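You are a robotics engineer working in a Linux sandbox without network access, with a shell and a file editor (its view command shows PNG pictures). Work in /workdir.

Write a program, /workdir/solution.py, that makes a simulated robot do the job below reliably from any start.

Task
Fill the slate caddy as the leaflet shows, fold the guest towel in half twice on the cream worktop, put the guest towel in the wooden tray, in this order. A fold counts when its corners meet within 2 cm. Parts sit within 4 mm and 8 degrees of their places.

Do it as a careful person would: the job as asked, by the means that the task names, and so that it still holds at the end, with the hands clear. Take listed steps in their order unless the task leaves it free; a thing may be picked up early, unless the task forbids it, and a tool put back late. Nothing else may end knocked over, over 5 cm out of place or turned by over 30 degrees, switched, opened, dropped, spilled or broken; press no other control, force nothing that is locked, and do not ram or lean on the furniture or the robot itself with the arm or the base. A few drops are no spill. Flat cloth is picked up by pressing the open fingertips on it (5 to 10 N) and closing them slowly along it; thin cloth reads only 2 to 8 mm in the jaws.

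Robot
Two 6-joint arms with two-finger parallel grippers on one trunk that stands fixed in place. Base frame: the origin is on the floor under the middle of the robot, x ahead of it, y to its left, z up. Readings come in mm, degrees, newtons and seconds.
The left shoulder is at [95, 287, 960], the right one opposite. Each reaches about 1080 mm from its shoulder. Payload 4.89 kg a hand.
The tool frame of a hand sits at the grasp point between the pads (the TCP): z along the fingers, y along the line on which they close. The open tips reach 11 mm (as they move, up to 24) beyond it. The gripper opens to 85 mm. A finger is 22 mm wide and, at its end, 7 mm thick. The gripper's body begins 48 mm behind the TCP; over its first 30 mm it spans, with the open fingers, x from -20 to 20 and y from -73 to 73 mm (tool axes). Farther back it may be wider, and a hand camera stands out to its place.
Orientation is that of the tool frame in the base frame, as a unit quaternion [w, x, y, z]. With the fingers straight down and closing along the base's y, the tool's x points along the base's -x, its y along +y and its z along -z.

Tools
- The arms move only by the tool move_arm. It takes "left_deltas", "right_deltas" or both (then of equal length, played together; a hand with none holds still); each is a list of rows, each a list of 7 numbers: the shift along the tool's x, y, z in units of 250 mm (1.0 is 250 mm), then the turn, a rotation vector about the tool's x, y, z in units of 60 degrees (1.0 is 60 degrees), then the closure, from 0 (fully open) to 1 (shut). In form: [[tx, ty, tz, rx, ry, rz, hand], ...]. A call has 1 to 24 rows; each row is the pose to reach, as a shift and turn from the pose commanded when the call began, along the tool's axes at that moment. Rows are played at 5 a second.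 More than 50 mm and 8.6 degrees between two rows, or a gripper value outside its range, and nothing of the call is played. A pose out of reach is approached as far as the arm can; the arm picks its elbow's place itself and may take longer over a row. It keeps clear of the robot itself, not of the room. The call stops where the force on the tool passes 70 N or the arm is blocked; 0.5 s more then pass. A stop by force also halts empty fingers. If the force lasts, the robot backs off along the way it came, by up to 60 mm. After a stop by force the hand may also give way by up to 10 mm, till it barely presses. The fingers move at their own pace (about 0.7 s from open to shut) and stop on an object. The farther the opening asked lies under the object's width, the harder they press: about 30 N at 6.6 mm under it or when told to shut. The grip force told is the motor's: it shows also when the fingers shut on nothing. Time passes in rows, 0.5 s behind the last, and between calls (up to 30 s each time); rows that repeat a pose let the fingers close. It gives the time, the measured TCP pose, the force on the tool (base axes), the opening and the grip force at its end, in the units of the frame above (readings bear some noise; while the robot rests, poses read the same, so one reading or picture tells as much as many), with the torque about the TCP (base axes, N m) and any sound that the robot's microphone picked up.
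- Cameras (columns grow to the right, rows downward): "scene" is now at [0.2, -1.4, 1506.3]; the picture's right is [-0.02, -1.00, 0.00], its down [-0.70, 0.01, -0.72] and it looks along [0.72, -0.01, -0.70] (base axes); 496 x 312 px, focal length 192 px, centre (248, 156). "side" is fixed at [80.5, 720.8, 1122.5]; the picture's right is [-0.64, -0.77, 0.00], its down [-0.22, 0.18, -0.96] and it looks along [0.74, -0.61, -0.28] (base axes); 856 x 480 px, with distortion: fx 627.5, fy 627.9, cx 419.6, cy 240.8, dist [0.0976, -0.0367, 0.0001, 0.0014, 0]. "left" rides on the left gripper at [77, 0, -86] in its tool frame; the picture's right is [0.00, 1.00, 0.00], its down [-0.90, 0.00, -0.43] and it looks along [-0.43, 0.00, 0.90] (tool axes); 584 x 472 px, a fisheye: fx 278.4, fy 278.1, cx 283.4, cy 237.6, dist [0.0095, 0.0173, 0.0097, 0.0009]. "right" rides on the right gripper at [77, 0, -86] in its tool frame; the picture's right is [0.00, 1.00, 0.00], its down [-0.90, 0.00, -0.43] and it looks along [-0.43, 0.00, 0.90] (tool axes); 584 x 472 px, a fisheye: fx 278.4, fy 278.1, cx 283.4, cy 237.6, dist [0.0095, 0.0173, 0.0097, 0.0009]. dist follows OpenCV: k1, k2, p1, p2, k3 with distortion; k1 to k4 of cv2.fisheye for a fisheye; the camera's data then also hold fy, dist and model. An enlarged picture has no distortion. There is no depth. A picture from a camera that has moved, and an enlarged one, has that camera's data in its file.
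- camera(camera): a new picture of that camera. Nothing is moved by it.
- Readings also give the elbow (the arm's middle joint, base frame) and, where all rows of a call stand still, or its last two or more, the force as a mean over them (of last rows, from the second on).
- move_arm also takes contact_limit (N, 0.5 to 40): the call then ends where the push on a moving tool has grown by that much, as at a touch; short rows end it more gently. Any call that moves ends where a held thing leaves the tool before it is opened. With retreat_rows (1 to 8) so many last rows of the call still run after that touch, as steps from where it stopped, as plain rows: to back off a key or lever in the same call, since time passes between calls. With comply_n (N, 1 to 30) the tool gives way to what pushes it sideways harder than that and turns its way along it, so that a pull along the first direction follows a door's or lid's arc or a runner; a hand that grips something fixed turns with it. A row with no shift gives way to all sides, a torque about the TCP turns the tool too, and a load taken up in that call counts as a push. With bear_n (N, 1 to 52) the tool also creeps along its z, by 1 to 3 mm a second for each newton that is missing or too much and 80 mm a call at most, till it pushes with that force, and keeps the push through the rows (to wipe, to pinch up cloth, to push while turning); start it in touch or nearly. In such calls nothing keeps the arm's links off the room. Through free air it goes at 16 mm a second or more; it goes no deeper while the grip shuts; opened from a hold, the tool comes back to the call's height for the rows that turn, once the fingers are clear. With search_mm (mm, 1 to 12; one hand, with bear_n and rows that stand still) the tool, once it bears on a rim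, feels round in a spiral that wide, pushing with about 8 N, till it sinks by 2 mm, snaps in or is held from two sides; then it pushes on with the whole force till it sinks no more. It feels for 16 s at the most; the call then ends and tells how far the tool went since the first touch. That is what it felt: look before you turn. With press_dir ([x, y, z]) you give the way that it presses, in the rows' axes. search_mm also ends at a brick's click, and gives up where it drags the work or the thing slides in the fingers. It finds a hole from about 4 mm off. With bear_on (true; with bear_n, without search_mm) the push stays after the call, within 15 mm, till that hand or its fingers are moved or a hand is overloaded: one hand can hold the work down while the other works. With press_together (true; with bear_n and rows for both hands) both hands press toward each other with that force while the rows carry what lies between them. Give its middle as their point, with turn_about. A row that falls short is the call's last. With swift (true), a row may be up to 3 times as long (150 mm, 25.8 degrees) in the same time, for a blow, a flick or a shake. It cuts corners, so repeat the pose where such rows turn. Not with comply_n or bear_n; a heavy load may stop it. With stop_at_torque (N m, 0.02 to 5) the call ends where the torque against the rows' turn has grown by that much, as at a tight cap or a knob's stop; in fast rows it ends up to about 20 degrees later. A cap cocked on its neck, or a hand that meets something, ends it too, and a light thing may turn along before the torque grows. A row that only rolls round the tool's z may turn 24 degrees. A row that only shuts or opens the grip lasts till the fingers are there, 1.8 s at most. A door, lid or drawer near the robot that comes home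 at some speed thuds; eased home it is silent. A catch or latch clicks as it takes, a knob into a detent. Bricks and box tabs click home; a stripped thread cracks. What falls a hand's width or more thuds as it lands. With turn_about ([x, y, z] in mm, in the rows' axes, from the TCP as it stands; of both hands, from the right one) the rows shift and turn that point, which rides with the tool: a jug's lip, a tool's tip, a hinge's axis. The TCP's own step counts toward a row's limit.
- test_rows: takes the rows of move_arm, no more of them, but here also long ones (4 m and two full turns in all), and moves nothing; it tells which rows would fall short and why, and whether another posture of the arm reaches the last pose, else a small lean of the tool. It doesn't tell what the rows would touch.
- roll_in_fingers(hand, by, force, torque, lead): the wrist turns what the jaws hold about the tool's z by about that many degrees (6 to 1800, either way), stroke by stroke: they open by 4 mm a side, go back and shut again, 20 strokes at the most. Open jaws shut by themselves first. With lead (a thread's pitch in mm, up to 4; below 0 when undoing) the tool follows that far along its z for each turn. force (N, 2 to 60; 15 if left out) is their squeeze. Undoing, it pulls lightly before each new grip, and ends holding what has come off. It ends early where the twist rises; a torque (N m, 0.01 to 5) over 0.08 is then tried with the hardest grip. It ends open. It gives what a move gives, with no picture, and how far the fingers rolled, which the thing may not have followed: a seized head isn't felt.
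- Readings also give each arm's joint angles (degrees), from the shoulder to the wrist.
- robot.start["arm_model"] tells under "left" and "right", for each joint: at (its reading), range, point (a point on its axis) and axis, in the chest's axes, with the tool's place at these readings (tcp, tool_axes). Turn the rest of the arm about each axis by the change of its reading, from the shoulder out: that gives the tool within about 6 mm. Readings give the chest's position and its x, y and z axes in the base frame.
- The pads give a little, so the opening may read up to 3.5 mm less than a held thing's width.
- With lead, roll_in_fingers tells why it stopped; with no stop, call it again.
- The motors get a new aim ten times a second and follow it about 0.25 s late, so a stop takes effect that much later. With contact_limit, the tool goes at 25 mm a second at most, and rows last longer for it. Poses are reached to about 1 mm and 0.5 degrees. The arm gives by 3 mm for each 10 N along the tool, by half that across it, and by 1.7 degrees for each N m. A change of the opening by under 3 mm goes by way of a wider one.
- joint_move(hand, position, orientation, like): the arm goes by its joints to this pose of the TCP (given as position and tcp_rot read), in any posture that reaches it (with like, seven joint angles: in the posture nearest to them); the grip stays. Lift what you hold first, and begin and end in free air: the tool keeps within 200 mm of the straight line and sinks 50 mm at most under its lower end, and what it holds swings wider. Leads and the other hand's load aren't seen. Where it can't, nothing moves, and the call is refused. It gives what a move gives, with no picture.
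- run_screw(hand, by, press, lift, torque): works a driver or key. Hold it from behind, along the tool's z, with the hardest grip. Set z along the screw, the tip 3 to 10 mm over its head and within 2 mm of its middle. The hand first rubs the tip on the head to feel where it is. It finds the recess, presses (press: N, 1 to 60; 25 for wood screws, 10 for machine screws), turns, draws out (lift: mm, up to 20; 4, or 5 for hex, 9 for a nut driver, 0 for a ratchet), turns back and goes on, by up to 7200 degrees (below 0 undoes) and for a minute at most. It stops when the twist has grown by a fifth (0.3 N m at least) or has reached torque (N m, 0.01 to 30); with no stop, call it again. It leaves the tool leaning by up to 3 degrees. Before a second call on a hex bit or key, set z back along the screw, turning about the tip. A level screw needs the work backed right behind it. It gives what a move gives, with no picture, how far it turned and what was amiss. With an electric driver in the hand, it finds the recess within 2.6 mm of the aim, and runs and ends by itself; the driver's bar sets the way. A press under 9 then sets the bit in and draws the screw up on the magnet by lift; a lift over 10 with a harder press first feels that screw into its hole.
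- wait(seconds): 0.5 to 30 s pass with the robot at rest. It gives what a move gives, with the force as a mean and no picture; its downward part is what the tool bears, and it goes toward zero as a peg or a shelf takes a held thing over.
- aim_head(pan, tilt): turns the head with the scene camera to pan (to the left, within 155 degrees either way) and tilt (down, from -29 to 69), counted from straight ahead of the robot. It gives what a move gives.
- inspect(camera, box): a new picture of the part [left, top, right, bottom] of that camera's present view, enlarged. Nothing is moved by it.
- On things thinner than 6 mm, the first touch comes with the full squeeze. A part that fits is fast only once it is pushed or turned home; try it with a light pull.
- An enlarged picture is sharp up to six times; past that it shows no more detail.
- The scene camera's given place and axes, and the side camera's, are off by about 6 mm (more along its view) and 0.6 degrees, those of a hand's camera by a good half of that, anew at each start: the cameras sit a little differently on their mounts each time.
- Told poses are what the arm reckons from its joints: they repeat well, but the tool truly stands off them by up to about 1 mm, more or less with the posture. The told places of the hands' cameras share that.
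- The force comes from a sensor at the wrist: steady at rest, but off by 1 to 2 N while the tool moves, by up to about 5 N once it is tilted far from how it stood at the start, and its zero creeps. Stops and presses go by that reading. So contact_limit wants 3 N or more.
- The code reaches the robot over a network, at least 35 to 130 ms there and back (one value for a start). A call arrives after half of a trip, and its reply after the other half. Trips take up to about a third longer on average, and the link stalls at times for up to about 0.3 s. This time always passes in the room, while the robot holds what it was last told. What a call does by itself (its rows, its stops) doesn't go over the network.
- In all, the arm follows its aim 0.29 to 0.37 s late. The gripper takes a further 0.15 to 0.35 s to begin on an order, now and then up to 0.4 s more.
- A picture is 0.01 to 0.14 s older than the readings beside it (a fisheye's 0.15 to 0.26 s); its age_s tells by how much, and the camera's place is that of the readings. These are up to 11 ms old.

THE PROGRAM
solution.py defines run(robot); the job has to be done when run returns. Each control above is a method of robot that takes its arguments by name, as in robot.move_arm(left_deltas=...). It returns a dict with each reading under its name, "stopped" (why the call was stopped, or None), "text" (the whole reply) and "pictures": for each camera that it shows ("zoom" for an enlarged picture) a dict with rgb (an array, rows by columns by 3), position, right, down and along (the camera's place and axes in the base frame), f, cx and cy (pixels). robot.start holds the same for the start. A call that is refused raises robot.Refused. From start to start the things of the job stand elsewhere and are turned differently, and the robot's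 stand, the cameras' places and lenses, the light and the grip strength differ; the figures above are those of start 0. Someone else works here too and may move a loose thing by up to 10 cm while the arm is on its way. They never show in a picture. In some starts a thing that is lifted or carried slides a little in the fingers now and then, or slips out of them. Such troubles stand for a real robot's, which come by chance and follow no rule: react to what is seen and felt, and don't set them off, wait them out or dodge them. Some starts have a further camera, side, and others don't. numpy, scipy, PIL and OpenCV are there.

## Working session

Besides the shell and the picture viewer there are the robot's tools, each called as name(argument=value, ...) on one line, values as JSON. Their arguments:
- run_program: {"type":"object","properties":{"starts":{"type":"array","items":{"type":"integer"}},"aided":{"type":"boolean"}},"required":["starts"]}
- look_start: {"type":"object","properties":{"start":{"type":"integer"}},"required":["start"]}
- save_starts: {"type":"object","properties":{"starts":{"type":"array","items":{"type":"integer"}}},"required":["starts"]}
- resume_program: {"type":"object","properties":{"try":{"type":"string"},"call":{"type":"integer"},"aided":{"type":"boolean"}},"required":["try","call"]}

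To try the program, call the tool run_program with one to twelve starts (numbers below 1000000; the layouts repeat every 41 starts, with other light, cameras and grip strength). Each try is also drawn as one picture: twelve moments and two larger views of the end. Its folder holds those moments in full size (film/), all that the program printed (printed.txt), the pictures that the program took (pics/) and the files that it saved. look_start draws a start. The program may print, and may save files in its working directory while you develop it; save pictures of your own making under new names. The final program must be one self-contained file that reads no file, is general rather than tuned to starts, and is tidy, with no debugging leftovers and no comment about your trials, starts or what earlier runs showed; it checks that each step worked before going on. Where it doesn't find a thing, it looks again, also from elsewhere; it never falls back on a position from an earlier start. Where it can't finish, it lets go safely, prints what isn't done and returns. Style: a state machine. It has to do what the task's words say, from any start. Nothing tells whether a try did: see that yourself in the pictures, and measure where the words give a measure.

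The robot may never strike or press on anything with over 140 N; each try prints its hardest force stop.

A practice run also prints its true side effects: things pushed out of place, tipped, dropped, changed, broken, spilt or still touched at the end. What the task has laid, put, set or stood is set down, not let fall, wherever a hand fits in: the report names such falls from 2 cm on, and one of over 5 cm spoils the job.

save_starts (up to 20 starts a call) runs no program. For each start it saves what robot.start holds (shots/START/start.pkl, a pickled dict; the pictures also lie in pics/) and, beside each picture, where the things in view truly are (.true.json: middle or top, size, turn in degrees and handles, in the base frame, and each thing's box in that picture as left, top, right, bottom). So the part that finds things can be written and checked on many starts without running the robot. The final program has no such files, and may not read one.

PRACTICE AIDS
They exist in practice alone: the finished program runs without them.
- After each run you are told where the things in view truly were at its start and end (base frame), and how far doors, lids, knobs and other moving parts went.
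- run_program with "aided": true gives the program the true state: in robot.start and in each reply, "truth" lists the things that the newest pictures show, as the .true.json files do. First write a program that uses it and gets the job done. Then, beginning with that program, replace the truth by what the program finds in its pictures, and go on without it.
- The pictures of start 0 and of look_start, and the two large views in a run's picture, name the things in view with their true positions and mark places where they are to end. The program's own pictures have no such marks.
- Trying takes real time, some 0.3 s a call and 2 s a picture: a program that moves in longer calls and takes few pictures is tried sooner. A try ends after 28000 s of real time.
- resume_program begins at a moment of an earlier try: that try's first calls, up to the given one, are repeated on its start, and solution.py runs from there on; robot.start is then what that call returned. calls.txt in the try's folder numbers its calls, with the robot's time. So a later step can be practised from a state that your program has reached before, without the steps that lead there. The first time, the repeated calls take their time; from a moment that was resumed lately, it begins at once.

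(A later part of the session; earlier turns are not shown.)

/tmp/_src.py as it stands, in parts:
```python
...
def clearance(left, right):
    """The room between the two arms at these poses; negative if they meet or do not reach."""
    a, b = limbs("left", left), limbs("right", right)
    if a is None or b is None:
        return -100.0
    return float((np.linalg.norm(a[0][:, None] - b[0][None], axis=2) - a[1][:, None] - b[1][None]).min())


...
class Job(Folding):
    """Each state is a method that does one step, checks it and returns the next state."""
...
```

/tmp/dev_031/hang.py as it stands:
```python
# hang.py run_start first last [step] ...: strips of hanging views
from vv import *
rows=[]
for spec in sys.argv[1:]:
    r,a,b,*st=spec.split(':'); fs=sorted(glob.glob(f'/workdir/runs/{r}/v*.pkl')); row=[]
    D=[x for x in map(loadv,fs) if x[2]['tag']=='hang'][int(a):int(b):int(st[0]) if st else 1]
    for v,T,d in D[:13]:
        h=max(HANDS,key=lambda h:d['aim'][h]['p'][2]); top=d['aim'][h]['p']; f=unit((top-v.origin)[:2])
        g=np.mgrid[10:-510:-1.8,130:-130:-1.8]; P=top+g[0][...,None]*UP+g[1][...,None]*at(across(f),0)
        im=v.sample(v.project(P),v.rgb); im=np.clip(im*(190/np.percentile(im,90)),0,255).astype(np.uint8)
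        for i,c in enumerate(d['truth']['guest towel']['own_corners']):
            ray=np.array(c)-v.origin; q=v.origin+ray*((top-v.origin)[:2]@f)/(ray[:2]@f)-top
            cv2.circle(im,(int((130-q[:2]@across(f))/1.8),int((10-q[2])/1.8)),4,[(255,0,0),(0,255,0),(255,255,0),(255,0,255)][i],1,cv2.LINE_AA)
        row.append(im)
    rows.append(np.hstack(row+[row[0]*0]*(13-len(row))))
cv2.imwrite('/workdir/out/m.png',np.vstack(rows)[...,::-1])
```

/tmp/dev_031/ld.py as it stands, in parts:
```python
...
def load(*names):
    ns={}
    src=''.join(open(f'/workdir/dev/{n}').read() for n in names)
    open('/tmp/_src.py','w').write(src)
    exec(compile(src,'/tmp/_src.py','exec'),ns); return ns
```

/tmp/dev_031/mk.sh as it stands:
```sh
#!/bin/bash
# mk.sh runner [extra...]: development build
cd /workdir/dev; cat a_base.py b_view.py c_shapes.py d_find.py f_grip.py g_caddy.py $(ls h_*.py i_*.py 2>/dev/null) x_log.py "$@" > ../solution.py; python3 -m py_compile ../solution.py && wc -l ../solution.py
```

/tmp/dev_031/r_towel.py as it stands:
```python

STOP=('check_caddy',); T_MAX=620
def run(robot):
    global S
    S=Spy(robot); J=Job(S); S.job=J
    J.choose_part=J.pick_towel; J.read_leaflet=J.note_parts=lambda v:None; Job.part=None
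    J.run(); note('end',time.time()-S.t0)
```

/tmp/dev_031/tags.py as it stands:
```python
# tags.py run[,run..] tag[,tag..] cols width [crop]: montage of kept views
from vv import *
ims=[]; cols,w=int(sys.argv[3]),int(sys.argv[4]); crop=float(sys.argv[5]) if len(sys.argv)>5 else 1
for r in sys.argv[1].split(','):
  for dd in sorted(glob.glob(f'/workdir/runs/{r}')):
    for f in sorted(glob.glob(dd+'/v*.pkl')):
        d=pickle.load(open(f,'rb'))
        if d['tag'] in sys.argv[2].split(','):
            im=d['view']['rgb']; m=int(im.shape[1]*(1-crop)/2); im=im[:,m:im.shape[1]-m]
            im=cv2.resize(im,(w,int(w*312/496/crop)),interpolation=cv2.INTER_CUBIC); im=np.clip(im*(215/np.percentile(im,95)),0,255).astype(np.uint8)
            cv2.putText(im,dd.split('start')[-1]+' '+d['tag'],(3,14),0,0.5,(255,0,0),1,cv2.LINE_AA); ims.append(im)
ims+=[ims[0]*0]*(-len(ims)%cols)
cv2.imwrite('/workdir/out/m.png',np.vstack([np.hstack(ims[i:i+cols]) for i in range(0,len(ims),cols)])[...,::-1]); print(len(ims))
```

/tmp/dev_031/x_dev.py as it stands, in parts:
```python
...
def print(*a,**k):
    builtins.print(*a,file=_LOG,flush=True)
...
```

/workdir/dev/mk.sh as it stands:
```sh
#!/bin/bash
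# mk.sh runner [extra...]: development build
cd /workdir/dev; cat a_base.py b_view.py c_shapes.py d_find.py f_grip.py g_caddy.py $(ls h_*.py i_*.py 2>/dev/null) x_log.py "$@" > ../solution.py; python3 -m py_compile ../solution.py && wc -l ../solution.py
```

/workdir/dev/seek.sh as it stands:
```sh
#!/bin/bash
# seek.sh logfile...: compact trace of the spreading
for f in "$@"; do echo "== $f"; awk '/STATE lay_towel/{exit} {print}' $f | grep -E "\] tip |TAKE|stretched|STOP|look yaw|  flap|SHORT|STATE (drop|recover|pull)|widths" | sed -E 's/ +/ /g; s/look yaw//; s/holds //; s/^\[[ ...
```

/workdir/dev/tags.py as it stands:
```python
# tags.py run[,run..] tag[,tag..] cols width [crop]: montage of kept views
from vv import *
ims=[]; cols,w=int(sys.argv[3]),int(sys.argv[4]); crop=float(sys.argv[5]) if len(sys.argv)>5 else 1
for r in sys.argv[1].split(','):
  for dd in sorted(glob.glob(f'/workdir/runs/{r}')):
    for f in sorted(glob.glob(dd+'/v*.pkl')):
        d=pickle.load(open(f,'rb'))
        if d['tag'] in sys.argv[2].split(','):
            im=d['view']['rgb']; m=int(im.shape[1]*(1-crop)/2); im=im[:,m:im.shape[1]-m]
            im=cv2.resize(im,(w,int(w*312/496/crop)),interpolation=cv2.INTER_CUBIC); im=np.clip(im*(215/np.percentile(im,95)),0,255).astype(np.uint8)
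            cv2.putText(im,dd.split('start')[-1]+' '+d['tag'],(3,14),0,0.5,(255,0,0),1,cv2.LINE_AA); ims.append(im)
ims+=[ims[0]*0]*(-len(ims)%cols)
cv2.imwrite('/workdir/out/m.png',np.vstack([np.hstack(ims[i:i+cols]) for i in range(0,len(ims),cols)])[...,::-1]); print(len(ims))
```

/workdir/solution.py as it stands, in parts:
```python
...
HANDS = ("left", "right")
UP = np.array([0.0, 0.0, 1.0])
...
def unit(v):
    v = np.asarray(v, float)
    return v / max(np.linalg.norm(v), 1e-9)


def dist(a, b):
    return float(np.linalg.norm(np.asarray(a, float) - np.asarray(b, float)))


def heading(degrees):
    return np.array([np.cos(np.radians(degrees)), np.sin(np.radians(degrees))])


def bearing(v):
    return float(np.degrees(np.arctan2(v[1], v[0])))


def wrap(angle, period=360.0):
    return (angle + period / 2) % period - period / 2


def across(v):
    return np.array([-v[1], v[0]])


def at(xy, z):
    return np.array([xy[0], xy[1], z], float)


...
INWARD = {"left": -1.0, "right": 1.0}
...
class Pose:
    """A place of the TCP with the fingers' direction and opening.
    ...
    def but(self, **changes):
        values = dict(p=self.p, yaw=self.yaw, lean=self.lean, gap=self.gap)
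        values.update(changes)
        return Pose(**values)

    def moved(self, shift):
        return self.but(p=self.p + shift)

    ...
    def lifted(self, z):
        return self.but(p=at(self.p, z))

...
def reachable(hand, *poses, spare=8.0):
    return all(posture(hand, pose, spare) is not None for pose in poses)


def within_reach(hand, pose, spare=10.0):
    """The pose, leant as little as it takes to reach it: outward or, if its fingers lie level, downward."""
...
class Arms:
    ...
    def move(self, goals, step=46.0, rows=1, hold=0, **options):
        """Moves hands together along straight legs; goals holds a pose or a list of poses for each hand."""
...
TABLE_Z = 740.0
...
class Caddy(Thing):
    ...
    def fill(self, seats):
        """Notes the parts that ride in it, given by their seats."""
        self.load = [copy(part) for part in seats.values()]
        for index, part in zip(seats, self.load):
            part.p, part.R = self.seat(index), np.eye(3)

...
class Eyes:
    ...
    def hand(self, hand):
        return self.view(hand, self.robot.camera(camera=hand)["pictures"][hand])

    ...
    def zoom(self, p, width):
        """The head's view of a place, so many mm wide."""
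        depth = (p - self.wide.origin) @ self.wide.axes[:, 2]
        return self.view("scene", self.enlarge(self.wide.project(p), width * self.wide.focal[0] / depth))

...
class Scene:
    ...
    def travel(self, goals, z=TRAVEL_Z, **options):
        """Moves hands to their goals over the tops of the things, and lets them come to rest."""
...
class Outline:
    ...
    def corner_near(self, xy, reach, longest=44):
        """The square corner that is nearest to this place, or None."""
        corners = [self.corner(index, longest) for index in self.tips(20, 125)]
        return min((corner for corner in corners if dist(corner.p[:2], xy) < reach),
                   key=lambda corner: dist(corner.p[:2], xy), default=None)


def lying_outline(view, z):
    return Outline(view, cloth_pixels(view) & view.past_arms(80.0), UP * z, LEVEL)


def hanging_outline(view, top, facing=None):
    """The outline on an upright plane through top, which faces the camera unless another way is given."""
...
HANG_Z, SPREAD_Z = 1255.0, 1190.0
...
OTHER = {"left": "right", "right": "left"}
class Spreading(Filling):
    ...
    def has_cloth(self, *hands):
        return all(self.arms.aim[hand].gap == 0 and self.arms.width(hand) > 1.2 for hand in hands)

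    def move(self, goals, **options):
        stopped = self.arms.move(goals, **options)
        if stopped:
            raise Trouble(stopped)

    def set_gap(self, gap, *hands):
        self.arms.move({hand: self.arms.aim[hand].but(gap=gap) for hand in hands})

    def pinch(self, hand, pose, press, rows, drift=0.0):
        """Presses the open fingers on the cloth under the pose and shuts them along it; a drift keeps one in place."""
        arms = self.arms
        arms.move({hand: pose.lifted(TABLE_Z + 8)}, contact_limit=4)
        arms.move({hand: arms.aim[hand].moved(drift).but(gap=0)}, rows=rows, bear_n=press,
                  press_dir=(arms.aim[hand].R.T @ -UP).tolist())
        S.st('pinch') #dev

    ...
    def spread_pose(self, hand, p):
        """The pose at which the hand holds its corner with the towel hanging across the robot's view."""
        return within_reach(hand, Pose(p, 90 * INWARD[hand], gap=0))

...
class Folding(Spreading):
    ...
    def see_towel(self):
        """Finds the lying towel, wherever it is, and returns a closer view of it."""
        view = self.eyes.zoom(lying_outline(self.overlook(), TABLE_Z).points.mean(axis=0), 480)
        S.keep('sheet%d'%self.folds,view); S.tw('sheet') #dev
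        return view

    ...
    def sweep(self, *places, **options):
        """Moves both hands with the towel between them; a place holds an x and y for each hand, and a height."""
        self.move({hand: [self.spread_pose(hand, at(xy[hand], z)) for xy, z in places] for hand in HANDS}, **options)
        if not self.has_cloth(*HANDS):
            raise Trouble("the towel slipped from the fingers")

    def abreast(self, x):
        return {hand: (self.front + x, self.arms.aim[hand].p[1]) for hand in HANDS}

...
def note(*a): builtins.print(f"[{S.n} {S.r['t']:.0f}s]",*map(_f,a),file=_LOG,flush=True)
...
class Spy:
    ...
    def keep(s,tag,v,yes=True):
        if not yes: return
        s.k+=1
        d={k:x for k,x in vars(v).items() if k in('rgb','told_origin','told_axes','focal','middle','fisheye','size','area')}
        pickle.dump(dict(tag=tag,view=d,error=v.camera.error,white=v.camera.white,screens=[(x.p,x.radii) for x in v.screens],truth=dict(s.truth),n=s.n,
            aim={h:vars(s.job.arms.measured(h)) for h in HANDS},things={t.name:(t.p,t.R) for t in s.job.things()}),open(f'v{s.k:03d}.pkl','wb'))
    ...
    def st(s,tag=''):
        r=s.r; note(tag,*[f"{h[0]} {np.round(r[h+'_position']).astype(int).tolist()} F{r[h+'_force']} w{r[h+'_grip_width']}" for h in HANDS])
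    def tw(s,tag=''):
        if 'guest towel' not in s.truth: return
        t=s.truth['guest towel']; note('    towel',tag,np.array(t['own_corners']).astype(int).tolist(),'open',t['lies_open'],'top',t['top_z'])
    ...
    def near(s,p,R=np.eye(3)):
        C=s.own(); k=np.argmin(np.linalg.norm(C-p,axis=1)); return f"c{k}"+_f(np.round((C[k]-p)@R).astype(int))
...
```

```bash
cd /workdir
cat dev/r_towel.py; cat > dev/r_exp.py <<'E'

STOP=('slide_towel','fold_across','fold_anew','drop_towel'); T_MAX=260
class Exp(Job):
    def choose_part(self):
        self.seated=list(self.parts); self.caddy.fill({})
        return self.pick_towel
    def settle_seated(self): pass
    def two(self,half,yaws,x=None,z=SPREAD_Z):
        x=self.front+60 if x is None else x
        out={}
        for h in HANDS:
            p=[x,self.fold_y-half*INWARD[h],z]
            out[h]=self.spread_pose(h,p).but(yaw=yaws[h])
        return out
    def hand_over(self):
        arms=self.arms; new,old=self.holder,OTHER[self.holder]
        az=bearing(arms.aim[new].p-arms.aim[old].p); y0=arms.aim[old].yaw+wrap(90*INWARD[old]-az)
        yaws={new:90*INWARD[new]}
        ok=[y for y in y0+np.arange(-210,211,70) if reachable(old,self.two(95,{**yaws,old:y})[old],self.two(150,{**yaws,old:y})[old])]
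        order=sorted(ok,key=lambda y:abs(y-y0)); first=order[0]
        order=[y for y in ok if y>=first]+[y for y in ok[::-1] if y<first]
        note('EXP y0',y0,'az',az,'chi',wrap(bearing(self.flap.edge)-az-180),'tip in tool',S.near(arms.aim[old].p,arms.aim[old].R))
        res=[]
        def taut(y):
            yaws[old]=y
            self.move(self.two(85,yaws),step=25,hold=2)
            self.move(self.two(92,yaws),step=25,hold=1)
            for h,half in ((old,115),(new,170)):
                if arms.move({h:self.two(half,yaws)[h]},contact_limit=3): break
            span=dist(arms.aim['left'].p,arms.aim['right'].p)
            self.move(self.two(span/2-3,yaws),step=15,hold=4)
            view=self.eyes.zoom(np.array([self.front+60,self.fold_y,SPREAD_Z-170]),720); S.keep('scan',view)
            pts=hanging_outline(view,np.array([self.front+60,self.fold_y,SPREAD_Z]),heading(0)).points
            lv=[pts[abs(SPREAD_Z-d-pts[:,2])<8,1] for d in range(40,400,50)]
            note('EXP yaw',y,'off',y-y0,'span',span,'widths',np.array([np.ptp(l) if len(l) else 0 for l in lv]).astype(int).tolist())
            return span
        for y in order: res.append((taut(y),y))
        span,y=max(res); span=taut(y); half=span/2-4
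        S.tw('best')
        self.move(self.two(half,yaws,self.front-35),step=15,hold=5)
        way=[self.two(half,yaws,self.front+x,z) for x,z in ((-35,1060),(80,1060),(265,985),(310,800))]
        self.move({h:[w[h] for w in way] for h in HANDS},step=22,hold=1)
        self.set_gap(50,*HANDS)
        self.move({h:within_reach(h,arms.aim[h].moved([0,0,80])) for h in HANDS},step=25)
        return self.take_hem
    def take_hem(self):
        arms=self.arms
        view=self.see_towel(); S.keep('flat',view)
        outline=lying_outline(view,TABLE_Z+3)
        cs={h:outline.corner_near((self.front+35,self.fold_y-136*INWARD[h]),70) for h in HANDS}
        note('EXP hems',[c and (c.p,c.angle,c.lengths) for c in cs.values()])
        if None in cs.values() or abs(dist(cs['left'].p,cs['right'].p)-272)>14: return None
        along=unit((cs['left'].p-cs['right'].p)[:2]); away=-across(along)
        poses={h:within_reach(h,Pose(at(cs[h].p[:2]+9*away+14*INWARD[h]*along,TABLE_Z+10),90*INWARD[h]+bearing(away),gap=30)).lifted(790) for h in HANDS}
        self.travel(poses)
        for h in HANDS: self.pinch(h,poses[h],7,4)
        self.move({h:arms.aim[h].moved(UP*40) for h in HANDS},step=20,hold=1)
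        S.st('EXP lifted'); S.keep('lifted',self.eyes.zoom(np.array([self.front+40,self.fold_y,790]),400))
        for h in HANDS: S.keep('ear',self.eyes.hand(h))
        note('EXP ears',[S.near(arms.aim[h].p,arms.aim[h].R) for h in HANDS])
        if not self.has_cloth(*HANDS): return None
        self.sweep((self.abreast(120),960),(self.abreast(90),SPREAD_Z),step=25)
        self.hand_over=self.fold_anew
        return self.stretch_towel
def run(robot):
    global S
    S=Spy(robot); J=Exp(S); S.job=J
    J.run(); note('end',time.time()-S.t0)
E
dev/mk.sh r_exp.py; python3 -c "import ast;ast.parse(open('solution.py').read())"; python3 - <<'E'
import pickle
d=pickle.load(open('/workdir/shots/0/start.pkl','rb'))
print([j['range'] for j in d['arm_model']['left']['joints']] if 'joints' in d['arm_model']['left'] else d['arm_model']['left'])
E
```

```text
STOP=('check_caddy',); T_MAX=330
def run(robot):
    global S
    S=Spy(robot); J=Job(S); S.job=J
    J.choose_part=J.pick_towel; J.read_leaflet=J.note_parts=lambda v:None; Job.part=None
    J.run(); note('end',time.time()-S.t0)
2462 ../solution.py
{'at': [-14.8, 8.16, 0.0, 95.18, 103.32, 89.99, -14.82], 'range': [[-170.0, 170.0], [-95.0, 112.0], [0.0, 0.0], [2.0, 164.0], [-66.0, 273.0], [-170.0, 170.0], [-175.0, 175.0]], 'point': [[60.0, 420.0, 0.0], [95.3, 286.6, 0.0], [95.3, 286.6, 0.0], [120.1, 428.6, 420.7], [488.9, 526.1, 330.2], [521.3, 403.3, 330.2], [618.0, 428.8, 230.2]], 'axis': [[0.0, 0.0, -1.0], [-0.2555, 0.9668, 0.0], [0.0, 0.0, 0.0], [-0.2555, 0.9668, 0.0], [0.2555, -0.9668, 0.0], [0.9668, 0.2555, -0.0004], [0.0004, 0.0002, 1.0]], 'slides': [False, False, False, False, False, False, False], 'tcp': [617.9, 428.8, 88.1], 'tool_axes': [[-1.0, 0.0004, 0.0004], [0.0004, 1.0, -0.0002], [-0.0004, -0.0002, -1.0]]}
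```

```bash
cd /workdir; python3 - <<'E'
s=open('dev/r_exp.py').read()
a=s.index("    def choose_part"); b=s.index("    def two(")
s=s[:a]+s[b:]
s=s.replace("S.job=J\n","S.job=J\n    J.choose_part=J.pick_towel; J.read_leaflet=J.note_parts=lambda v:None; Job.part=None\n")
open('dev/r_exp.py','w').write(s)
E
dev/mk.sh r_exp.py
```

```text
2459 ../solution.py
```

run_program(starts=[2,7,18,21,26,27], aided=true)

```text
start 2: the program ran to its end; ended at 276 s after 174 calls; force stops 0; side effects: hk towel is still touched; picture: runs/035_start2/film.png
truly, at the start (base frame, mm): slate caddy middle [823.0, 234.0, 753.0], turned 86.0 degrees; mini shampoo middle [941.0, 354.0, 780.0], turned -171.0 degrees; mini conditioner middle [873.0, 422.0, 780.0], turned -3.0 degrees; mini lotion middle [800.0, 318.0, 780.0], turned 171.0 degrees; mini shower gel middle [808.0, 433.0, 780.0], turned -97.0 degrees; guest soap middle [861.0, 316.0, 770.0], turned -177.0 degrees; dental kit middle [766.0, 529.0, 782.0], turned 104.0 degrees; guest towel middle [844.0, -16.0, 761.0], its own corners [[880.0, 69.0, 743.0], [796.0, -40.0, 743.0], [775.0, -128.0, 750.0], [926.0, 27.0, 744.0]], 26% lying open; cream worktop top [1005.0, 0.0, 740.0], turned -90.0 degrees; towel tray top [820.0, -335.0, 746.0], turned -90.0 degrees
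truly, at the end (base frame, mm): slate caddy middle [823.0, 234.0, 753.0], turned 86.0 degrees; mini shampoo middle [941.0, 354.0, 780.0], turned -171.0 degrees; mini conditioner middle [873.0, 422.0, 780.0], turned -3.0 degrees; mini lotion middle [800.0, 318.0, 780.0], turned 171.0 degrees; mini shower gel middle [808.0, 433.0, 780.0], turned -97.0 degrees; guest soap middle [861.0, 316.0, 770.0], turned -177.0 degrees; dental kit middle [766.0, 529.0, 782.0], turned 104.0 degrees; guest towel middle [733.0, -133.0, 985.0], its own corners [[745.0, -163.0, 998.0], [777.0, -114.0, 746.0], [646.0, -136.0, 848.0], [720.0, -149.0, 1235.0]], 14% lying open; cream worktop top [1005.0, 0.0, 740.0], turned -90.0 degrees; towel tray top [820.0, -335.0, 746.0], turned -90.0 degrees
take_hem: stopped in row 3 (right hand): the held thing left the tool; the commanded pose is now the measured one

start 7: the program ran to its end; ended at 161 s after 103 calls; force stops 0; side effects: none; picture: runs/035_start7/film.png
truly, at the start (base frame, mm): slate caddy middle [795.0, 320.0, 753.0], turned -80.0 degrees; mini shampoo middle [960.0, 515.0, 780.0], turned -41.0 degrees; mini conditioner middle [872.0, 189.0, 780.0], turned -74.0 degrees; mini lotion middle [804.0, 540.0, 780.0], turned -41.0 degrees; mini shower gel middle [720.0, 480.0, 780.0], turned -122.0 degrees; guest soap middle [676.0, 423.0, 770.0], turned -172.0 degrees; dental kit middle [829.0, 473.0, 782.0], turned 101.0 degrees; guest towel middle [819.0, 3.0, 762.0], its own corners [[832.0, 89.0, 743.0], [781.0, -35.0, 743.0], [801.0, -138.0, 759.0], [877.0, 63.0, 743.0]], 25% lying open; cream worktop top [955.0, 50.0, 740.0], turned -90.0 degrees; towel tray top [770.0, -285.0, 746.0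], turned -90.0 degrees; wooden tray middle [770.0, -285.0, 751.0], turned -90.0 degrees
truly, at the end (base frame, mm): slate caddy middle [795.0, 320.0, 753.0], turned -80.0 degrees; mini shampoo middle [960.0, 515.0, 780.0], turned -41.0 degrees; mini conditioner middle [872.0, 189.0, 780.0], turned -74.0 degrees; mini lotion middle [804.0, 540.0, 780.0], turned -41.0 degrees; mini shower gel middle [720.0, 480.0, 780.0], turned -122.0 degrees; guest soap middle [676.0, 423.0, 770.0], turned -172.0 degrees; dental kit middle [829.0, 473.0, 782.0], turned 101.0 degrees; guest towel middle [811.0, -25.0, 744.0], its own corners [[605.0, 92.0, 743.0], [846.0, 110.0, 749.0], [895.0, -161.0, 746.0], [646.0, -178.0, 743.0]], 80% lying open; cream worktop top [955.0, 50.0, 740.0], turned -90.0 degrees; towel tray top [770.0, -285.0, 746.0], turned -90.0 degrees

start 18: the program ran to its end; ended at 312 s after 184 calls; force stops 0; side effects: hk towel is still touched; picture: runs/035_start18/film.png
truly, at the start (base frame, mm): slate caddy middle [791.0, 136.0, 753.0], turned 79.0 degrees; mini shampoo middle [795.0, 412.0, 780.0], turned -44.0 degrees; mini conditioner middle [961.0, 276.0, 780.0], turned 162.0 degrees; mini lotion middle [668.0, 376.0, 780.0], turned -26.0 degrees; mini shower gel middle [879.0, 234.0, 780.0], turned 123.0 degrees; guest soap middle [872.0, 316.0, 770.0], turned -121.0 degrees; dental kit middle [667.0, 279.0, 782.0], turned -18.0 degrees; guest towel middle [728.0, -157.0, 762.0], its own corners [[787.0, -92.0, 743.0], [674.0, -168.0, 743.0], [632.0, -246.0, 750.0], [816.0, -139.0, 743.0]], 26% lying open; cream worktop top [955.0, -100.0, 740.0], turned -90.0 degrees; towel tray top [770.0, -435.0, 746.0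], turned -90.0 degrees
truly, at the end (base frame, mm): slate caddy middle [791.0, 136.0, 753.0], turned 79.0 degrees; mini shampoo middle [795.0, 412.0, 780.0], turned -44.0 degrees; mini conditioner middle [961.0, 276.0, 780.0], turned 162.0 degrees; mini lotion middle [668.0, 376.0, 780.0], turned -26.0 degrees; mini shower gel middle [879.0, 234.0, 780.0], turned 123.0 degrees; guest soap middle [872.0, 316.0, 770.0], turned -121.0 degrees; dental kit middle [667.0, 279.0, 782.0], turned -18.0 degrees; guest towel middle [685.0, -134.0, 991.0], its own corners [[692.0, -166.0, 990.0], [731.0, -114.0, 752.0], [616.0, -138.0, 857.0], [667.0, -164.0, 1232.0]], 15% lying open; cream worktop top [955.0, -100.0, 740.0], turned -90.0 degrees; towel tray top [770.0, -435.0, 746.0], turned -90.0 degrees
take_hem: stopped in row 3 (right hand): the held thing left the tool; the commanded pose is now the measured one

start 21: the program ran to its end; ended at 150 s after 92 calls; force stops 0; side effects: none; picture: runs/035_start21/film.png
truly, at the start (base frame, mm): slate caddy middle [810.0, 249.0, 753.0], turned -73.0 degrees; mini shampoo middle [952.0, 486.0, 780.0], turned 113.0 degrees; mini conditioner middle [766.0, 536.0, 780.0], turned -155.0 degrees; mini lotion middle [981.0, 398.0, 780.0], turned -153.0 degrees; mini shower gel middle [793.0, 463.0, 780.0], turned -86.0 degrees; guest soap middle [829.0, 400.0, 770.0], turned -165.0 degrees; dental kit middle [752.0, 350.0, 782.0], turned -142.0 degrees; guest towel middle [817.0, -30.0, 762.0], its own corners [[836.0, 56.0, 743.0], [774.0, -65.0, 743.0], [773.0, -155.0, 758.0], [878.0, 22.0, 745.0]], 26% lying open; cream worktop top [1005.0, 0.0, 740.0], turned -90.0 degrees; towel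 tray top [820.0, -335.0, 746.0], turned -90.0 degrees
truly, at the end (base frame, mm): slate caddy middle [810.0, 249.0, 753.0], turned -73.0 degrees; mini shampoo middle [952.0, 486.0, 780.0], turned 113.0 degrees; mini conditioner middle [766.0, 536.0, 780.0], turned -155.0 degrees; mini lotion middle [981.0, 398.0, 780.0], turned -153.0 degrees; mini shower gel middle [793.0, 463.0, 780.0], turned -86.0 degrees; guest soap middle [829.0, 400.0, 770.0], turned -165.0 degrees; dental kit middle [752.0, 350.0, 782.0], turned -142.0 degrees; guest towel middle [867.0, -90.0, 749.0], its own corners [[668.0, 34.0, 743.0], [924.0, 18.0, 749.0], [986.0, -221.0, 822.0], [693.0, -99.0, 758.0]], 66% lying open; cream worktop top [1005.0, 0.0, 740.0], turned -90.0 degrees; towel tray top [820.0, -335.0, 746.0], turned -90.0 degrees

start 26: the program ran to its end; ended at 122 s after 78 calls; force stops 0; side effects: hk towel is still touched; picture: runs/035_start26/film.png
truly, at the start (base frame, mm): slate caddy middle [807.0, 91.0, 753.0], turned -86.0 degrees; mini shampoo middle [696.0, 313.0, 780.0], turned -140.0 degrees; mini conditioner middle [860.0, 449.0, 780.0], turned 100.0 degrees; mini lotion middle [717.0, 389.0, 780.0], turned 104.0 degrees; mini shower gel middle [942.0, 186.0, 780.0], turned 89.0 degrees; guest soap middle [969.0, 418.0, 770.0], turned 127.0 degrees; dental kit middle [825.0, 306.0, 782.0], turned 93.0 degrees; guest towel middle [765.0, -146.0, 762.0], its own corners [[811.0, -74.0, 743.0], [712.0, -162.0, 743.0], [679.0, -245.0, 747.0], [850.0, -118.0, 744.0]], 26% lying open; cream worktop top [955.0, -100.0, 740.0], turned -90.0 degrees; towel tray top [770.0, -435.0, 746.0], turned -90.0 degrees; wooden tray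 middle [770.0, -435.0, 751.0], turned -90.0 degrees
truly, at the end (base frame, mm): slate caddy middle [807.0, 91.0, 753.0], turned -86.0 degrees; mini shampoo middle [696.0, 313.0, 780.0], turned -140.0 degrees; mini conditioner middle [860.0, 449.0, 780.0], turned 100.0 degrees; mini lotion middle [717.0, 389.0, 780.0], turned 104.0 degrees; mini shower gel middle [942.0, 186.0, 780.0], turned 89.0 degrees; guest soap middle [969.0, 418.0, 770.0], turned 127.0 degrees; dental kit middle [825.0, 306.0, 782.0], turned 93.0 degrees; guest towel middle [702.0, -148.0, 1011.0], its own corners [[749.0, -161.0, 772.0], [629.0, -139.0, 1027.0], [660.0, -150.0, 1244.0], [616.0, -130.0, 873.0]], 11% lying open; cream worktop top [955.0, -100.0, 740.0], turned -90.0 degrees; towel tray top [770.0, -435.0, 746.0], turned -90.0 degrees

start 27: the program ran to its end; ended at 163 s after 103 calls; force stops 0; side effects: none; picture: runs/035_start27/film.png
truly, at the start (base frame, mm): slate caddy middle [800.0, 205.0, 753.0], turned -90.0 degrees; mini shampoo middle [746.0, 324.0, 780.0], turned -166.0 degrees; mini conditioner middle [667.0, 375.0, 780.0], turned -2.0 degrees; mini lotion middle [820.0, 63.0, 780.0], turned 173.0 degrees; mini shower gel middle [656.0, 326.0, 780.0], turned 58.0 degrees; guest soap middle [864.0, 289.0, 770.0], turned -125.0 degrees; dental kit middle [898.0, 353.0, 782.0], turned 147.0 degrees; guest towel middle [839.0, -161.0, 762.0], its own corners [[864.0, -79.0, 743.0], [795.0, -195.0, 743.0], [790.0, -284.0, 749.0], [896.0, -115.0, 745.0]], 25% lying open; cream worktop top [955.0, -100.0, 740.0], turned -90.0 degrees; towel tray top [770.0, -435.0, 746.0], turned -90.0 degrees; wooden tray middle [770.0,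 -435.0, 751.0], turned -90.0 degrees
truly, at the end (base frame, mm): slate caddy middle [800.0, 205.0, 753.0], turned -90.0 degrees; mini shampoo middle [746.0, 324.0, 780.0], turned -166.0 degrees; mini conditioner middle [667.0, 375.0, 780.0], turned -2.0 degrees; mini lotion middle [820.0, 63.0, 780.0], turned 173.0 degrees; mini shower gel middle [656.0, 326.0, 780.0], turned 58.0 degrees; guest soap middle [864.0, 289.0, 770.0], turned -125.0 degrees; dental kit middle [898.0, 353.0, 782.0], turned 147.0 degrees; guest towel middle [814.0, -171.0, 745.0], its own corners [[606.0, -55.0, 743.0], [850.0, -43.0, 749.0], [915.0, -306.0, 749.0], [645.0, -326.0, 743.0]], 81% lying open; cream worktop top [955.0, -100.0, 740.0], turned -90.0 degrees; towel tray top [770.0, -435.0, 746.0], turned -90.0 degrees
```

```bash
cd /workdir; for s in 2 7 18 21 26 27; do echo == $s; grep -E "EXP|TAKE|pinch l|STOP" runs/035_start$s/log.txt | cut -c1-230; done; dev/py dev/tags.py '035_start*' scan,flat,lifted 8 250 0.75
```

```text
== 2
[31 44s] pinch l [300, 740, 1059] F[0.4, 0.5, -0.2] w85.2 r [789, -126, 764] F[-1.0, 0.3, 6.8] w4.3
[67 91s] TAKE way -55.0 w 2.90 corner in tool c1[11 0 3]
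[67 91s] EXP y0 -126.6 az 115.5 chi 7.49 tip in tool c2[10 0 11]
[72 98s] EXP yaw -126.6 off 0.00 span 186.3 widths [227 211 205 197 189 181 173 164]
[78 107s] EXP yaw -56.6 off 70.0 span 211.6 widths [251 253 257 257 260 262 265 138]
[84 117s] EXP yaw 13.4 off 140.0 span 242.5 widths [254 252 253 253 257 259 261 135]
[90 128s] EXP yaw 83.4 off 210.0 span 262.8 widths [254 254 257 258 262 266 270 274]
[96 137s] EXP yaw 83.4 off 210.0 span 263.1 widths [255 255 257 259 262 266 272 274]
[107 158s] EXP hems [[[663.4 60.0 743.0] 87.4 [44 44]] [[692.4 -213.8 743.0] 96.4 [44 44]]]
[110 173s] pinch l [673, 46, 767] F[1.5, 0.3, 6.9] w7.9 r [701, -198, 793] F[0.4, 0.0, 0.0] w30.0
[112 183s] pinch l [673, 46, 768] F[-0.2, -0.2, 2.1] w1.7 r [702, -198, 767] F[1.1, 0.0, 6.9] w6.7
[113 184s]   STOP stopped in row 3 (right hand): the held thing left the tool; the commanded pose is now the measured one
[125 206s] pinch l [300, 740, 1060] F[-0.4, 0.3, 0.2] w43.9 r [693, -202, 764] F[-1.1, 2.5, 6.8] w2.9
== 7
[31 45s] pinch l [300, 740, 1060] F[-0.6, 0.3, -0.4] w85.2 r [814, -127, 764] F[-1.4, -0.3, 6.6] w4.0
[56 76s] TAKE way -85.0 w 2.80 corner in tool c1[9 1 8]
[56 76s] EXP y0 12.3 az 123.5 chi -29.2 tip in tool c2[16 0 -5]
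[62 85s] EXP yaw 12.3 off 0.00 span 228.0 widths [228 233 240 246 252 258 264 224]
[68 96s] EXP yaw 82.3 off 70.0 span 238.5 widths [219 221 230 238 246 256 265 266]
[74 105s] EXP yaw 152.3 off 140.0 span 218.1 widths [214 221 227 235 244 252 261 271]
[80 117s] EXP yaw -57.7 off -70.0 span 199.0 widths [229 222 223 215 233 236 234 248]
[85 124s] EXP yaw -127.7 off -140.0 span 187.0 widths [225 218 210 203 198 192 186 184]
[92 140s] EXP yaw 82.3 off 70.0 span 246.0 widths [227 227 233 238 246 252 262 266]
[103 160s] EXP hems [None [[645.1 -181.1 743.0] 96.1 [44 44]]]
== 18
[31 49s] pinch l [300, 740, 1060] F[-0.2, 0.0, -0.3] w85.3 r [646, -248, 763] F[-0.6, 0.5, 6.0] w3.9
[57 87s] TAKE way -30.0 w 4.40 corner in tool c1[10 0 4]
[80 122s] TAKE way -45.0 w 3.60 corner in tool c1[10 0 4]
[80 122s] EXP y0 -113.8 az 120.2 chi 16.3 tip in tool c2[6 0 10]
[85 130s] EXP yaw -113.8 off 0.00 span 191.9 widths [238 234 228 219 214 210 208 206]
[91 139s] EXP yaw -43.8 off 70.0 span 216.4 widths [232 229 230 227 231 234 221 219]
[97 150s] EXP yaw 26.2 off 140.0 span 255.0 widths [247 247 250 252 256 259 266 261]
[103 162s] EXP yaw 96.2 off 210.0 span 269.2 widths [251 251 256 257 261 264 271 274]
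[109 172s] EXP yaw 96.2 off 210.0 span 270.3 widths [252 253 256 258 260 265 269 274]
[120 193s] EXP hems [[[610.6 -33.9 743.0] 88.8 [44 44]] [[626.0 -311.8 743.0] 93.1 [44 44]]]
[124 210s] pinch l [620, -48, 767] F[-1.7, 0.5, 6.9] w6.0 r [634, -297, 790] F[-0.3, 0.5, -0.4] w30.4
[126 219s] pinch l [620, -48, 768] F[-0.8, 0.4, 2.4] w2.3 r [635, -297, 766] F[0.2, 0.2, 6.9] w0.0
[127 220s]   STOP stopped in row 3 (right hand): the held thing left the tool; the commanded pose is now the measured one
[139 243s] pinch l [300, 740, 1060] F[0.0, -0.3, -0.1] w43.7 r [632, -296, 766] F[0.5, -0.6, 7.2] w3.9
== 21
[31 46s] pinch l [300, 740, 1060] F[-0.5, -0.6, 0.3] w85.2 r [789, -148, 766] F[-0.3, -0.8, 8.0] w5.2
[55 85s] TAKE way -25.0 w 2.80 corner in tool c1[10 0 3]
[55 85s] EXP y0 -126.2 az 148.4 chi 6.49 tip in tool c2[15 1 -5]
[60 93s] EXP yaw -126.2 off 0.00 span 182.0 widths [231 226 219 211 205 199 195 190]
[65 100s] EXP yaw -56.2 off 70.0 span 176.9 widths [224 219 208 207 206 200 200 196]
[70 107s] EXP yaw 13.8 off 140.0 span 168.3 widths [186 192 200 210 217 220 232 233]
[75 115s] EXP yaw 83.8 off 210.0 span 163.8 widths [177 163 174 184 192 199 211 82]
[81 127s] EXP yaw -126.2 off 0.00 span 195.1 widths [237 226 213 208 199 195 193 192]
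[92 149s] EXP hems [None None]
== 26
[31 53s] pinch l [300, 740, 1060] F[-0.4, 0.1, -0.7] w85.1 r [693, -245, 764] F[-1.9, 0.2, 7.5] w7.2
[54 85s] TAKE way -15.0 w 4.90 corner in tool c1[9 2 6]
[77 120s] TAKE way -0.00 w 5.20 corner in tool c1[11 2 3]
== 27
[31 48s] pinch l [300, 740, 1060] F[0.2, -0.2, 0.2] w85.2 r [804, -279, 764] F[-1.3, 1.5, 7.3] w5.6
[63 89s] TAKE way -75.0 w 2.80 corner in tool c1[11 0 5]
[63 89s] EXP y0 41.3 az 133.1 chi -28.6 tip in tool c2[12 1 15]
[69 99s] EXP yaw 41.3 off 0.00 span 250.6 widths [246 247 248 252 254 260 265 246]
[75 109s] EXP yaw 111.3 off 70.0 span 250.3 widths [247 250 254 259 263 269 274 279]
[81 120s] EXP yaw -28.7 off -70.0 span 225.3 widths [243 248 252 255 257 263 269 268]
[86 128s] EXP yaw -98.7 off -140.0 span 200.4 widths [236 226 232 241 247 255 262 269]
[92 141s] EXP yaw 41.3 off 0.00 span 254.9 widths [247 247 248 250 252 258 262 243]
[103 162s] EXP hems [None [[644.4 -328.5 743.0] 95.2 [44 44]]]
32
```

View /workdir/out/m.png

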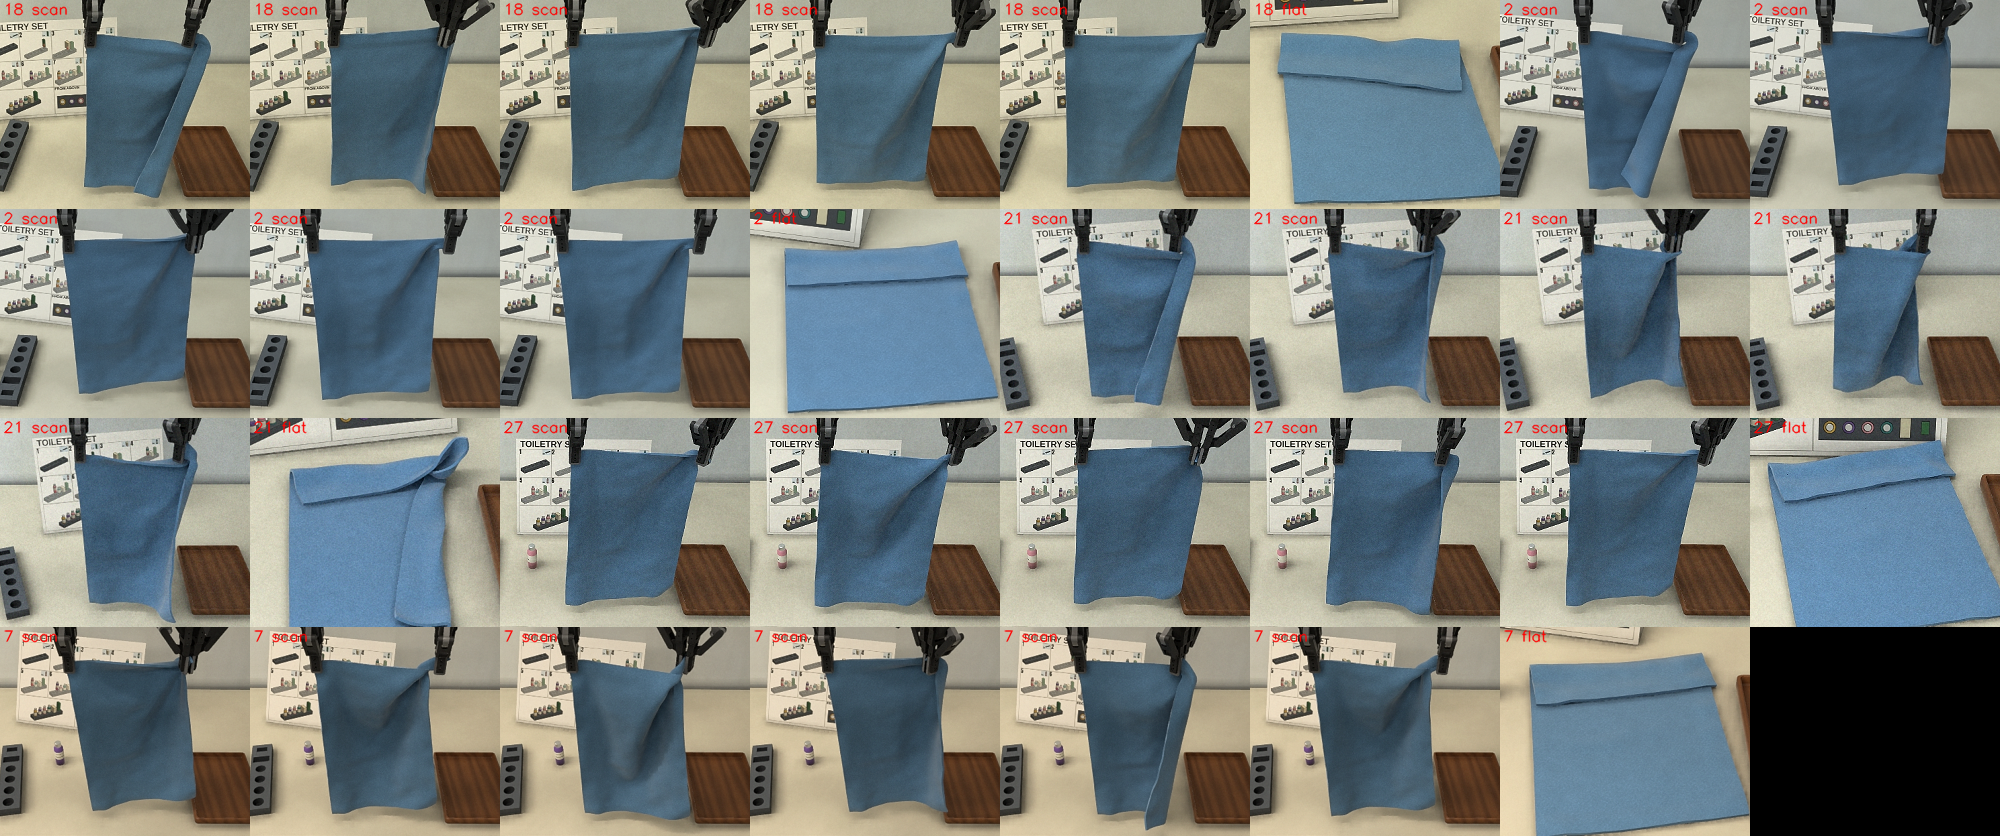

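```bash
cd /workdir; cat > /tmp/k1.py <<'E'
from vv import *
for front,fy in ((595,-175),(595,-159),(595,-109),(595,-59),(595,-9),(595,41),(645,-159),(645,-59)):
    print('front',front,'fold_y',fy)
    for h in HANDS:
        p=[front-28,fy-122*INWARD[h],743]
        for roll in (90,-90):
            row=[]
            for hd in (-30,-15,0,15,30):
                ok=[l for l in range(40,90,2) if reachable(h,Pose(p,hd+roll,l*heading(hd)),Pose(p,hd+roll,l*heading(hd)).moved([-40,0,0]))]
                row.append(max(ok) if ok else 0)
            print('  ',h,'yaw',roll,row,end='')
        print()
    for l in (60,70,80):
        L=Pose([front-28,fy+122,743],-90,(l,0),40); R=Pose([front-28,fy-122,743],90,(l,0),40)
        print('   clear',l,round(clearance(L,R)),end='')
    print()
E
dev/py /tmp/k1.py
```

```text
front 595 fold_y -175
   left yaw 90 [88, 88, 88, 88, 70]   left yaw -90 [88, 88, 88, 88, 70]
   right yaw 90 [78, 66, 58, 58, 66]   right yaw -90 [78, 66, 58, 58, 66]
   clear 60 148   clear 70 -100   clear 80 -100
front 595 fold_y -159
   left yaw 90 [86, 88, 88, 88, 70]   left yaw -90 [86, 88, 88, 88, 70]
   right yaw 90 [80, 68, 60, 58, 66]   right yaw -90 [80, 68, 60, 58, 66]
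   clear 60 148   clear 70 -100   clear 80 -100
front 595 fold_y -109
   left yaw 90 [78, 84, 88, 88, 72]   left yaw -90 [78, 84, 88, 88, 72]
   right yaw 90 [84, 74, 64, 62, 64]   right yaw -90 [84, 74, 64, 62, 64]
   clear 60 148   clear 70 148   clear 80 -100
front 595 fold_y -59
   left yaw 90 [74, 78, 86, 88, 74]   left yaw -90 [74, 78, 86, 88, 74]
   right yaw 90 [88, 80, 70, 64, 66]   right yaw -90 [88, 80, 70, 64, 66]
   clear 60 148   clear 70 148   clear 80 -100
front 595 fold_y -9
   left yaw 90 [70, 72, 80, 88, 78]   left yaw -90 [70, 72, 80, 88, 78]
   right yaw 90 [82, 86, 76, 70, 68]   right yaw -90 [82, 86, 76, 70, 68]
   clear 60 148   clear 70 148   clear 80 148
front 595 fold_y 41
   left yaw 90 [66, 66, 72, 82, 88]   left yaw -90 [66, 66, 72, 82, 88]
   right yaw 90 [76, 88, 84, 76, 72]   right yaw -90 [76, 88, 84, 76, 72]
   clear 60 148   clear 70 148   clear 80 -100
front 645 fold_y -159
   left yaw 90 [88, 88, 88, 88, 72]   left yaw -90 [88, 88, 88, 88, 72]
   right yaw 90 [84, 74, 66, 66, 72]   right yaw -90 [84, 74, 66, 66, 72]
   clear 60 148   clear 70 148   clear 80 -100
front 645 fold_y -59
   left yaw 90 [80, 82, 88, 88, 78]   left yaw -90 [80, 82, 88, 88, 78]
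   right yaw 90 [88, 84, 76, 72, 72]   right yaw -90 [88, 84, 76, 72, 72]
   clear 60 148   clear 70 148   clear 80 148
```

```bash
cd /workdir; dev/seek.sh runs/035_start{26,18}/log.txt | cut -c1-600 | head -12; cat dev/hang.py; for r in 035_start26 034_start20 035_start18; do python3 - <<E
import pickle,glob
print('$r',[(f[-7:-4],d['n']) for f in sorted(glob.glob('/workdir/runs/$r/v*.pkl')) for d in [pickle.load(open(f,'rb'))] if d['tag']=='hang'][:22])
E
grep TAKE runs/$r/log.txt; done
```

```text
== runs/035_start26/log.txt
[38s] tip [679.5 -247.1 750.0] 69.5 [[679.1 -246.4 750.0] 82.2] nearest true 1.43
 |6/10 c2@16 r44 az144 |6/42  r43 az147 |6/74  r42 az146*. |6/105  r42 az146**** {[78s] dir-13 db0 d228}
[85s] TAKE way -15.0 w 4.90 corner in tool c1[9 2 6]
 |156/10 c2@16 r44 az-30 |156/42  r45 az-31 |156/74 c2@17 r45 az-32 |156/105  r45 az-31 |6/105 c2@14 r44 az171**** {[112s] dir26 db0 d231}
[120s] TAKE way -0.00 w 5.20 corner in tool c1[11 2 3]
[122s] STATE drop_towel
== runs/035_start18/log.txt
[37s] tip [633.3 -249.7 750.0] 75.5 [[630.9 -246.8 750.0] 81.8] nearest true 1.40
 |-3/10 c2@15 r52 az-142 |-3/42  r50 az-143*x*x*x*x {[67s] dir-87 db4 d318} {[67s] dir-35 db122 d311} {[67s] dir-5 db70 d287} {[67s] dir50 db1 d223} |-78/105 c2@13 r49 az126**** {[80s] dir-29 db1 d227}
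[87s] TAKE way -30.0 w 4.40 corner in tool c1[10 0 4]
 |72/10 c2@13 r59 az-76**** {[100s] dir131 db1 d230} |-84/105 c2@11 r56 az123**** {[115s] dir-44 db2 d234}
# hang.py run_start:first:last[:step] ...: strips of hanging views (only the first picture at each place)
from vv import *
rows=[]; N=10
for spec in sys.argv[1:]:
    r,a,b,*st=spec.split(':'); fs=sorted(glob.glob(f'/workdir/runs/{r}/v*.pkl')); row=[]; D=[]
    for x in map(loadv,fs):
        if x[2]['tag']=='hang' and not(D and dist(D[-1][0].origin,x[0].origin)<5): D.append(x)
    for v,T,d in D[int(a):int(b):int(st[0]) if st else 1][:N]:
        h=max(HANDS,key=lambda h:d['aim'][h]['p'][2]); top=d['aim'][h]['p']; f=unit((top-v.origin)[:2])
        g=np.mgrid[10:-430:-1.8,170:-170:-1.8]; P=top+g[0][...,None]*UP+g[1][...,None]*at(across(f),0)
        im=v.sample(v.project(P),v.rgb); im=np.clip(im*(190/np.percentile(im,90)),0,255).astype(np.uint8)
        def px(c):
            ray=np.array(c)-v.origin; q=v.origin+ray*((top-v.origin)[:2]@f)/(ray[:2]@f)-top
            return (int((170-q[:2]@across(f))/1.8),int((10-q[2])/1.8))
        for i,c in enumerate(d['truth']['guest towel']['own_corners']):
            cv2.circle(im,px(c),4,[(255,0,0),(0,255,0),(255,255,0),(255,0,255)][i],1,cv2.LINE_AA)
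        for c in side_corners(hanging_outline(v,top),top): cv2.drawMarker(im,px(c.p),(255,255,255),cv2.MARKER_TILTED_CROSS,7)
        row.append(im)
    rows.append(np.hstack(row+[row[0]*0]*(N-len(row))))
cv2.imwrite('/workdir/out/m.png',np.vstack(rows)[...,::-1])
035_start26 [('004', 36), ('005', 38), ('006', 40), ('007', 42), ('008', 44), ('009', 46), ('010', 48), ('011', 50), ('012', 58), ('013', 60), ('014', 62), ('015', 64), ('016', 67), ('017', 69), ('018', 71), ('019', 73)]
[54 85s] TAKE way -15.0 w 4.90 corner in tool c1[9 2 6]
[77 120s] TAKE way -0.00 w 5.20 corner in tool c1[11 2 3]
034_start20 [('018', 150), ('019', 152), ('020', 154), ('021', 156), ('022', 159), ('023', 161), ('024', 163), ('025', 165), ('026', 173), ('027', 175), ('028', 177), ('029', 179), ('030', 181), ('031', 184), ('032', 186), ('033', 188), ('034', 190), ('035', 193), ('036', 195), ('037', 197), ('038', 199), ('039', 201)]
[169 246s] TAKE way -50.0 w 3.90 corner in tool c1[11 -1 5]
[215 304s] TAKE way -60.0 w 4.40 corner in tool c1[9 -1 5]
035_start18 [('004', 36), ('005', 38), ('006', 40), ('007', 42), ('008', 44), ('009', 47), ('010', 49), ('011', 51), ('012', 53), ('013', 61), ('014', 63), ('015', 65), ('016', 67), ('017', 70), ('018', 72), ('019', 74), ('020', 76), ('032', 144), ('033', 146), ('034', 148), ('035', 150), ('036', 153)]
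[57 87s] TAKE way -30.0 w 4.40 corner in tool c1[10 0 4]
[80 122s] TAKE way -45.0 w 3.60 corner in tool c1[10 0 4]
```

```bash
cd /workdir; dev/py dev/hang.py 035_start26:0:10 034_start24:0:16:2 034_start20:14:44:3 034_start18:16:46:3
```

```text
(no output)
```

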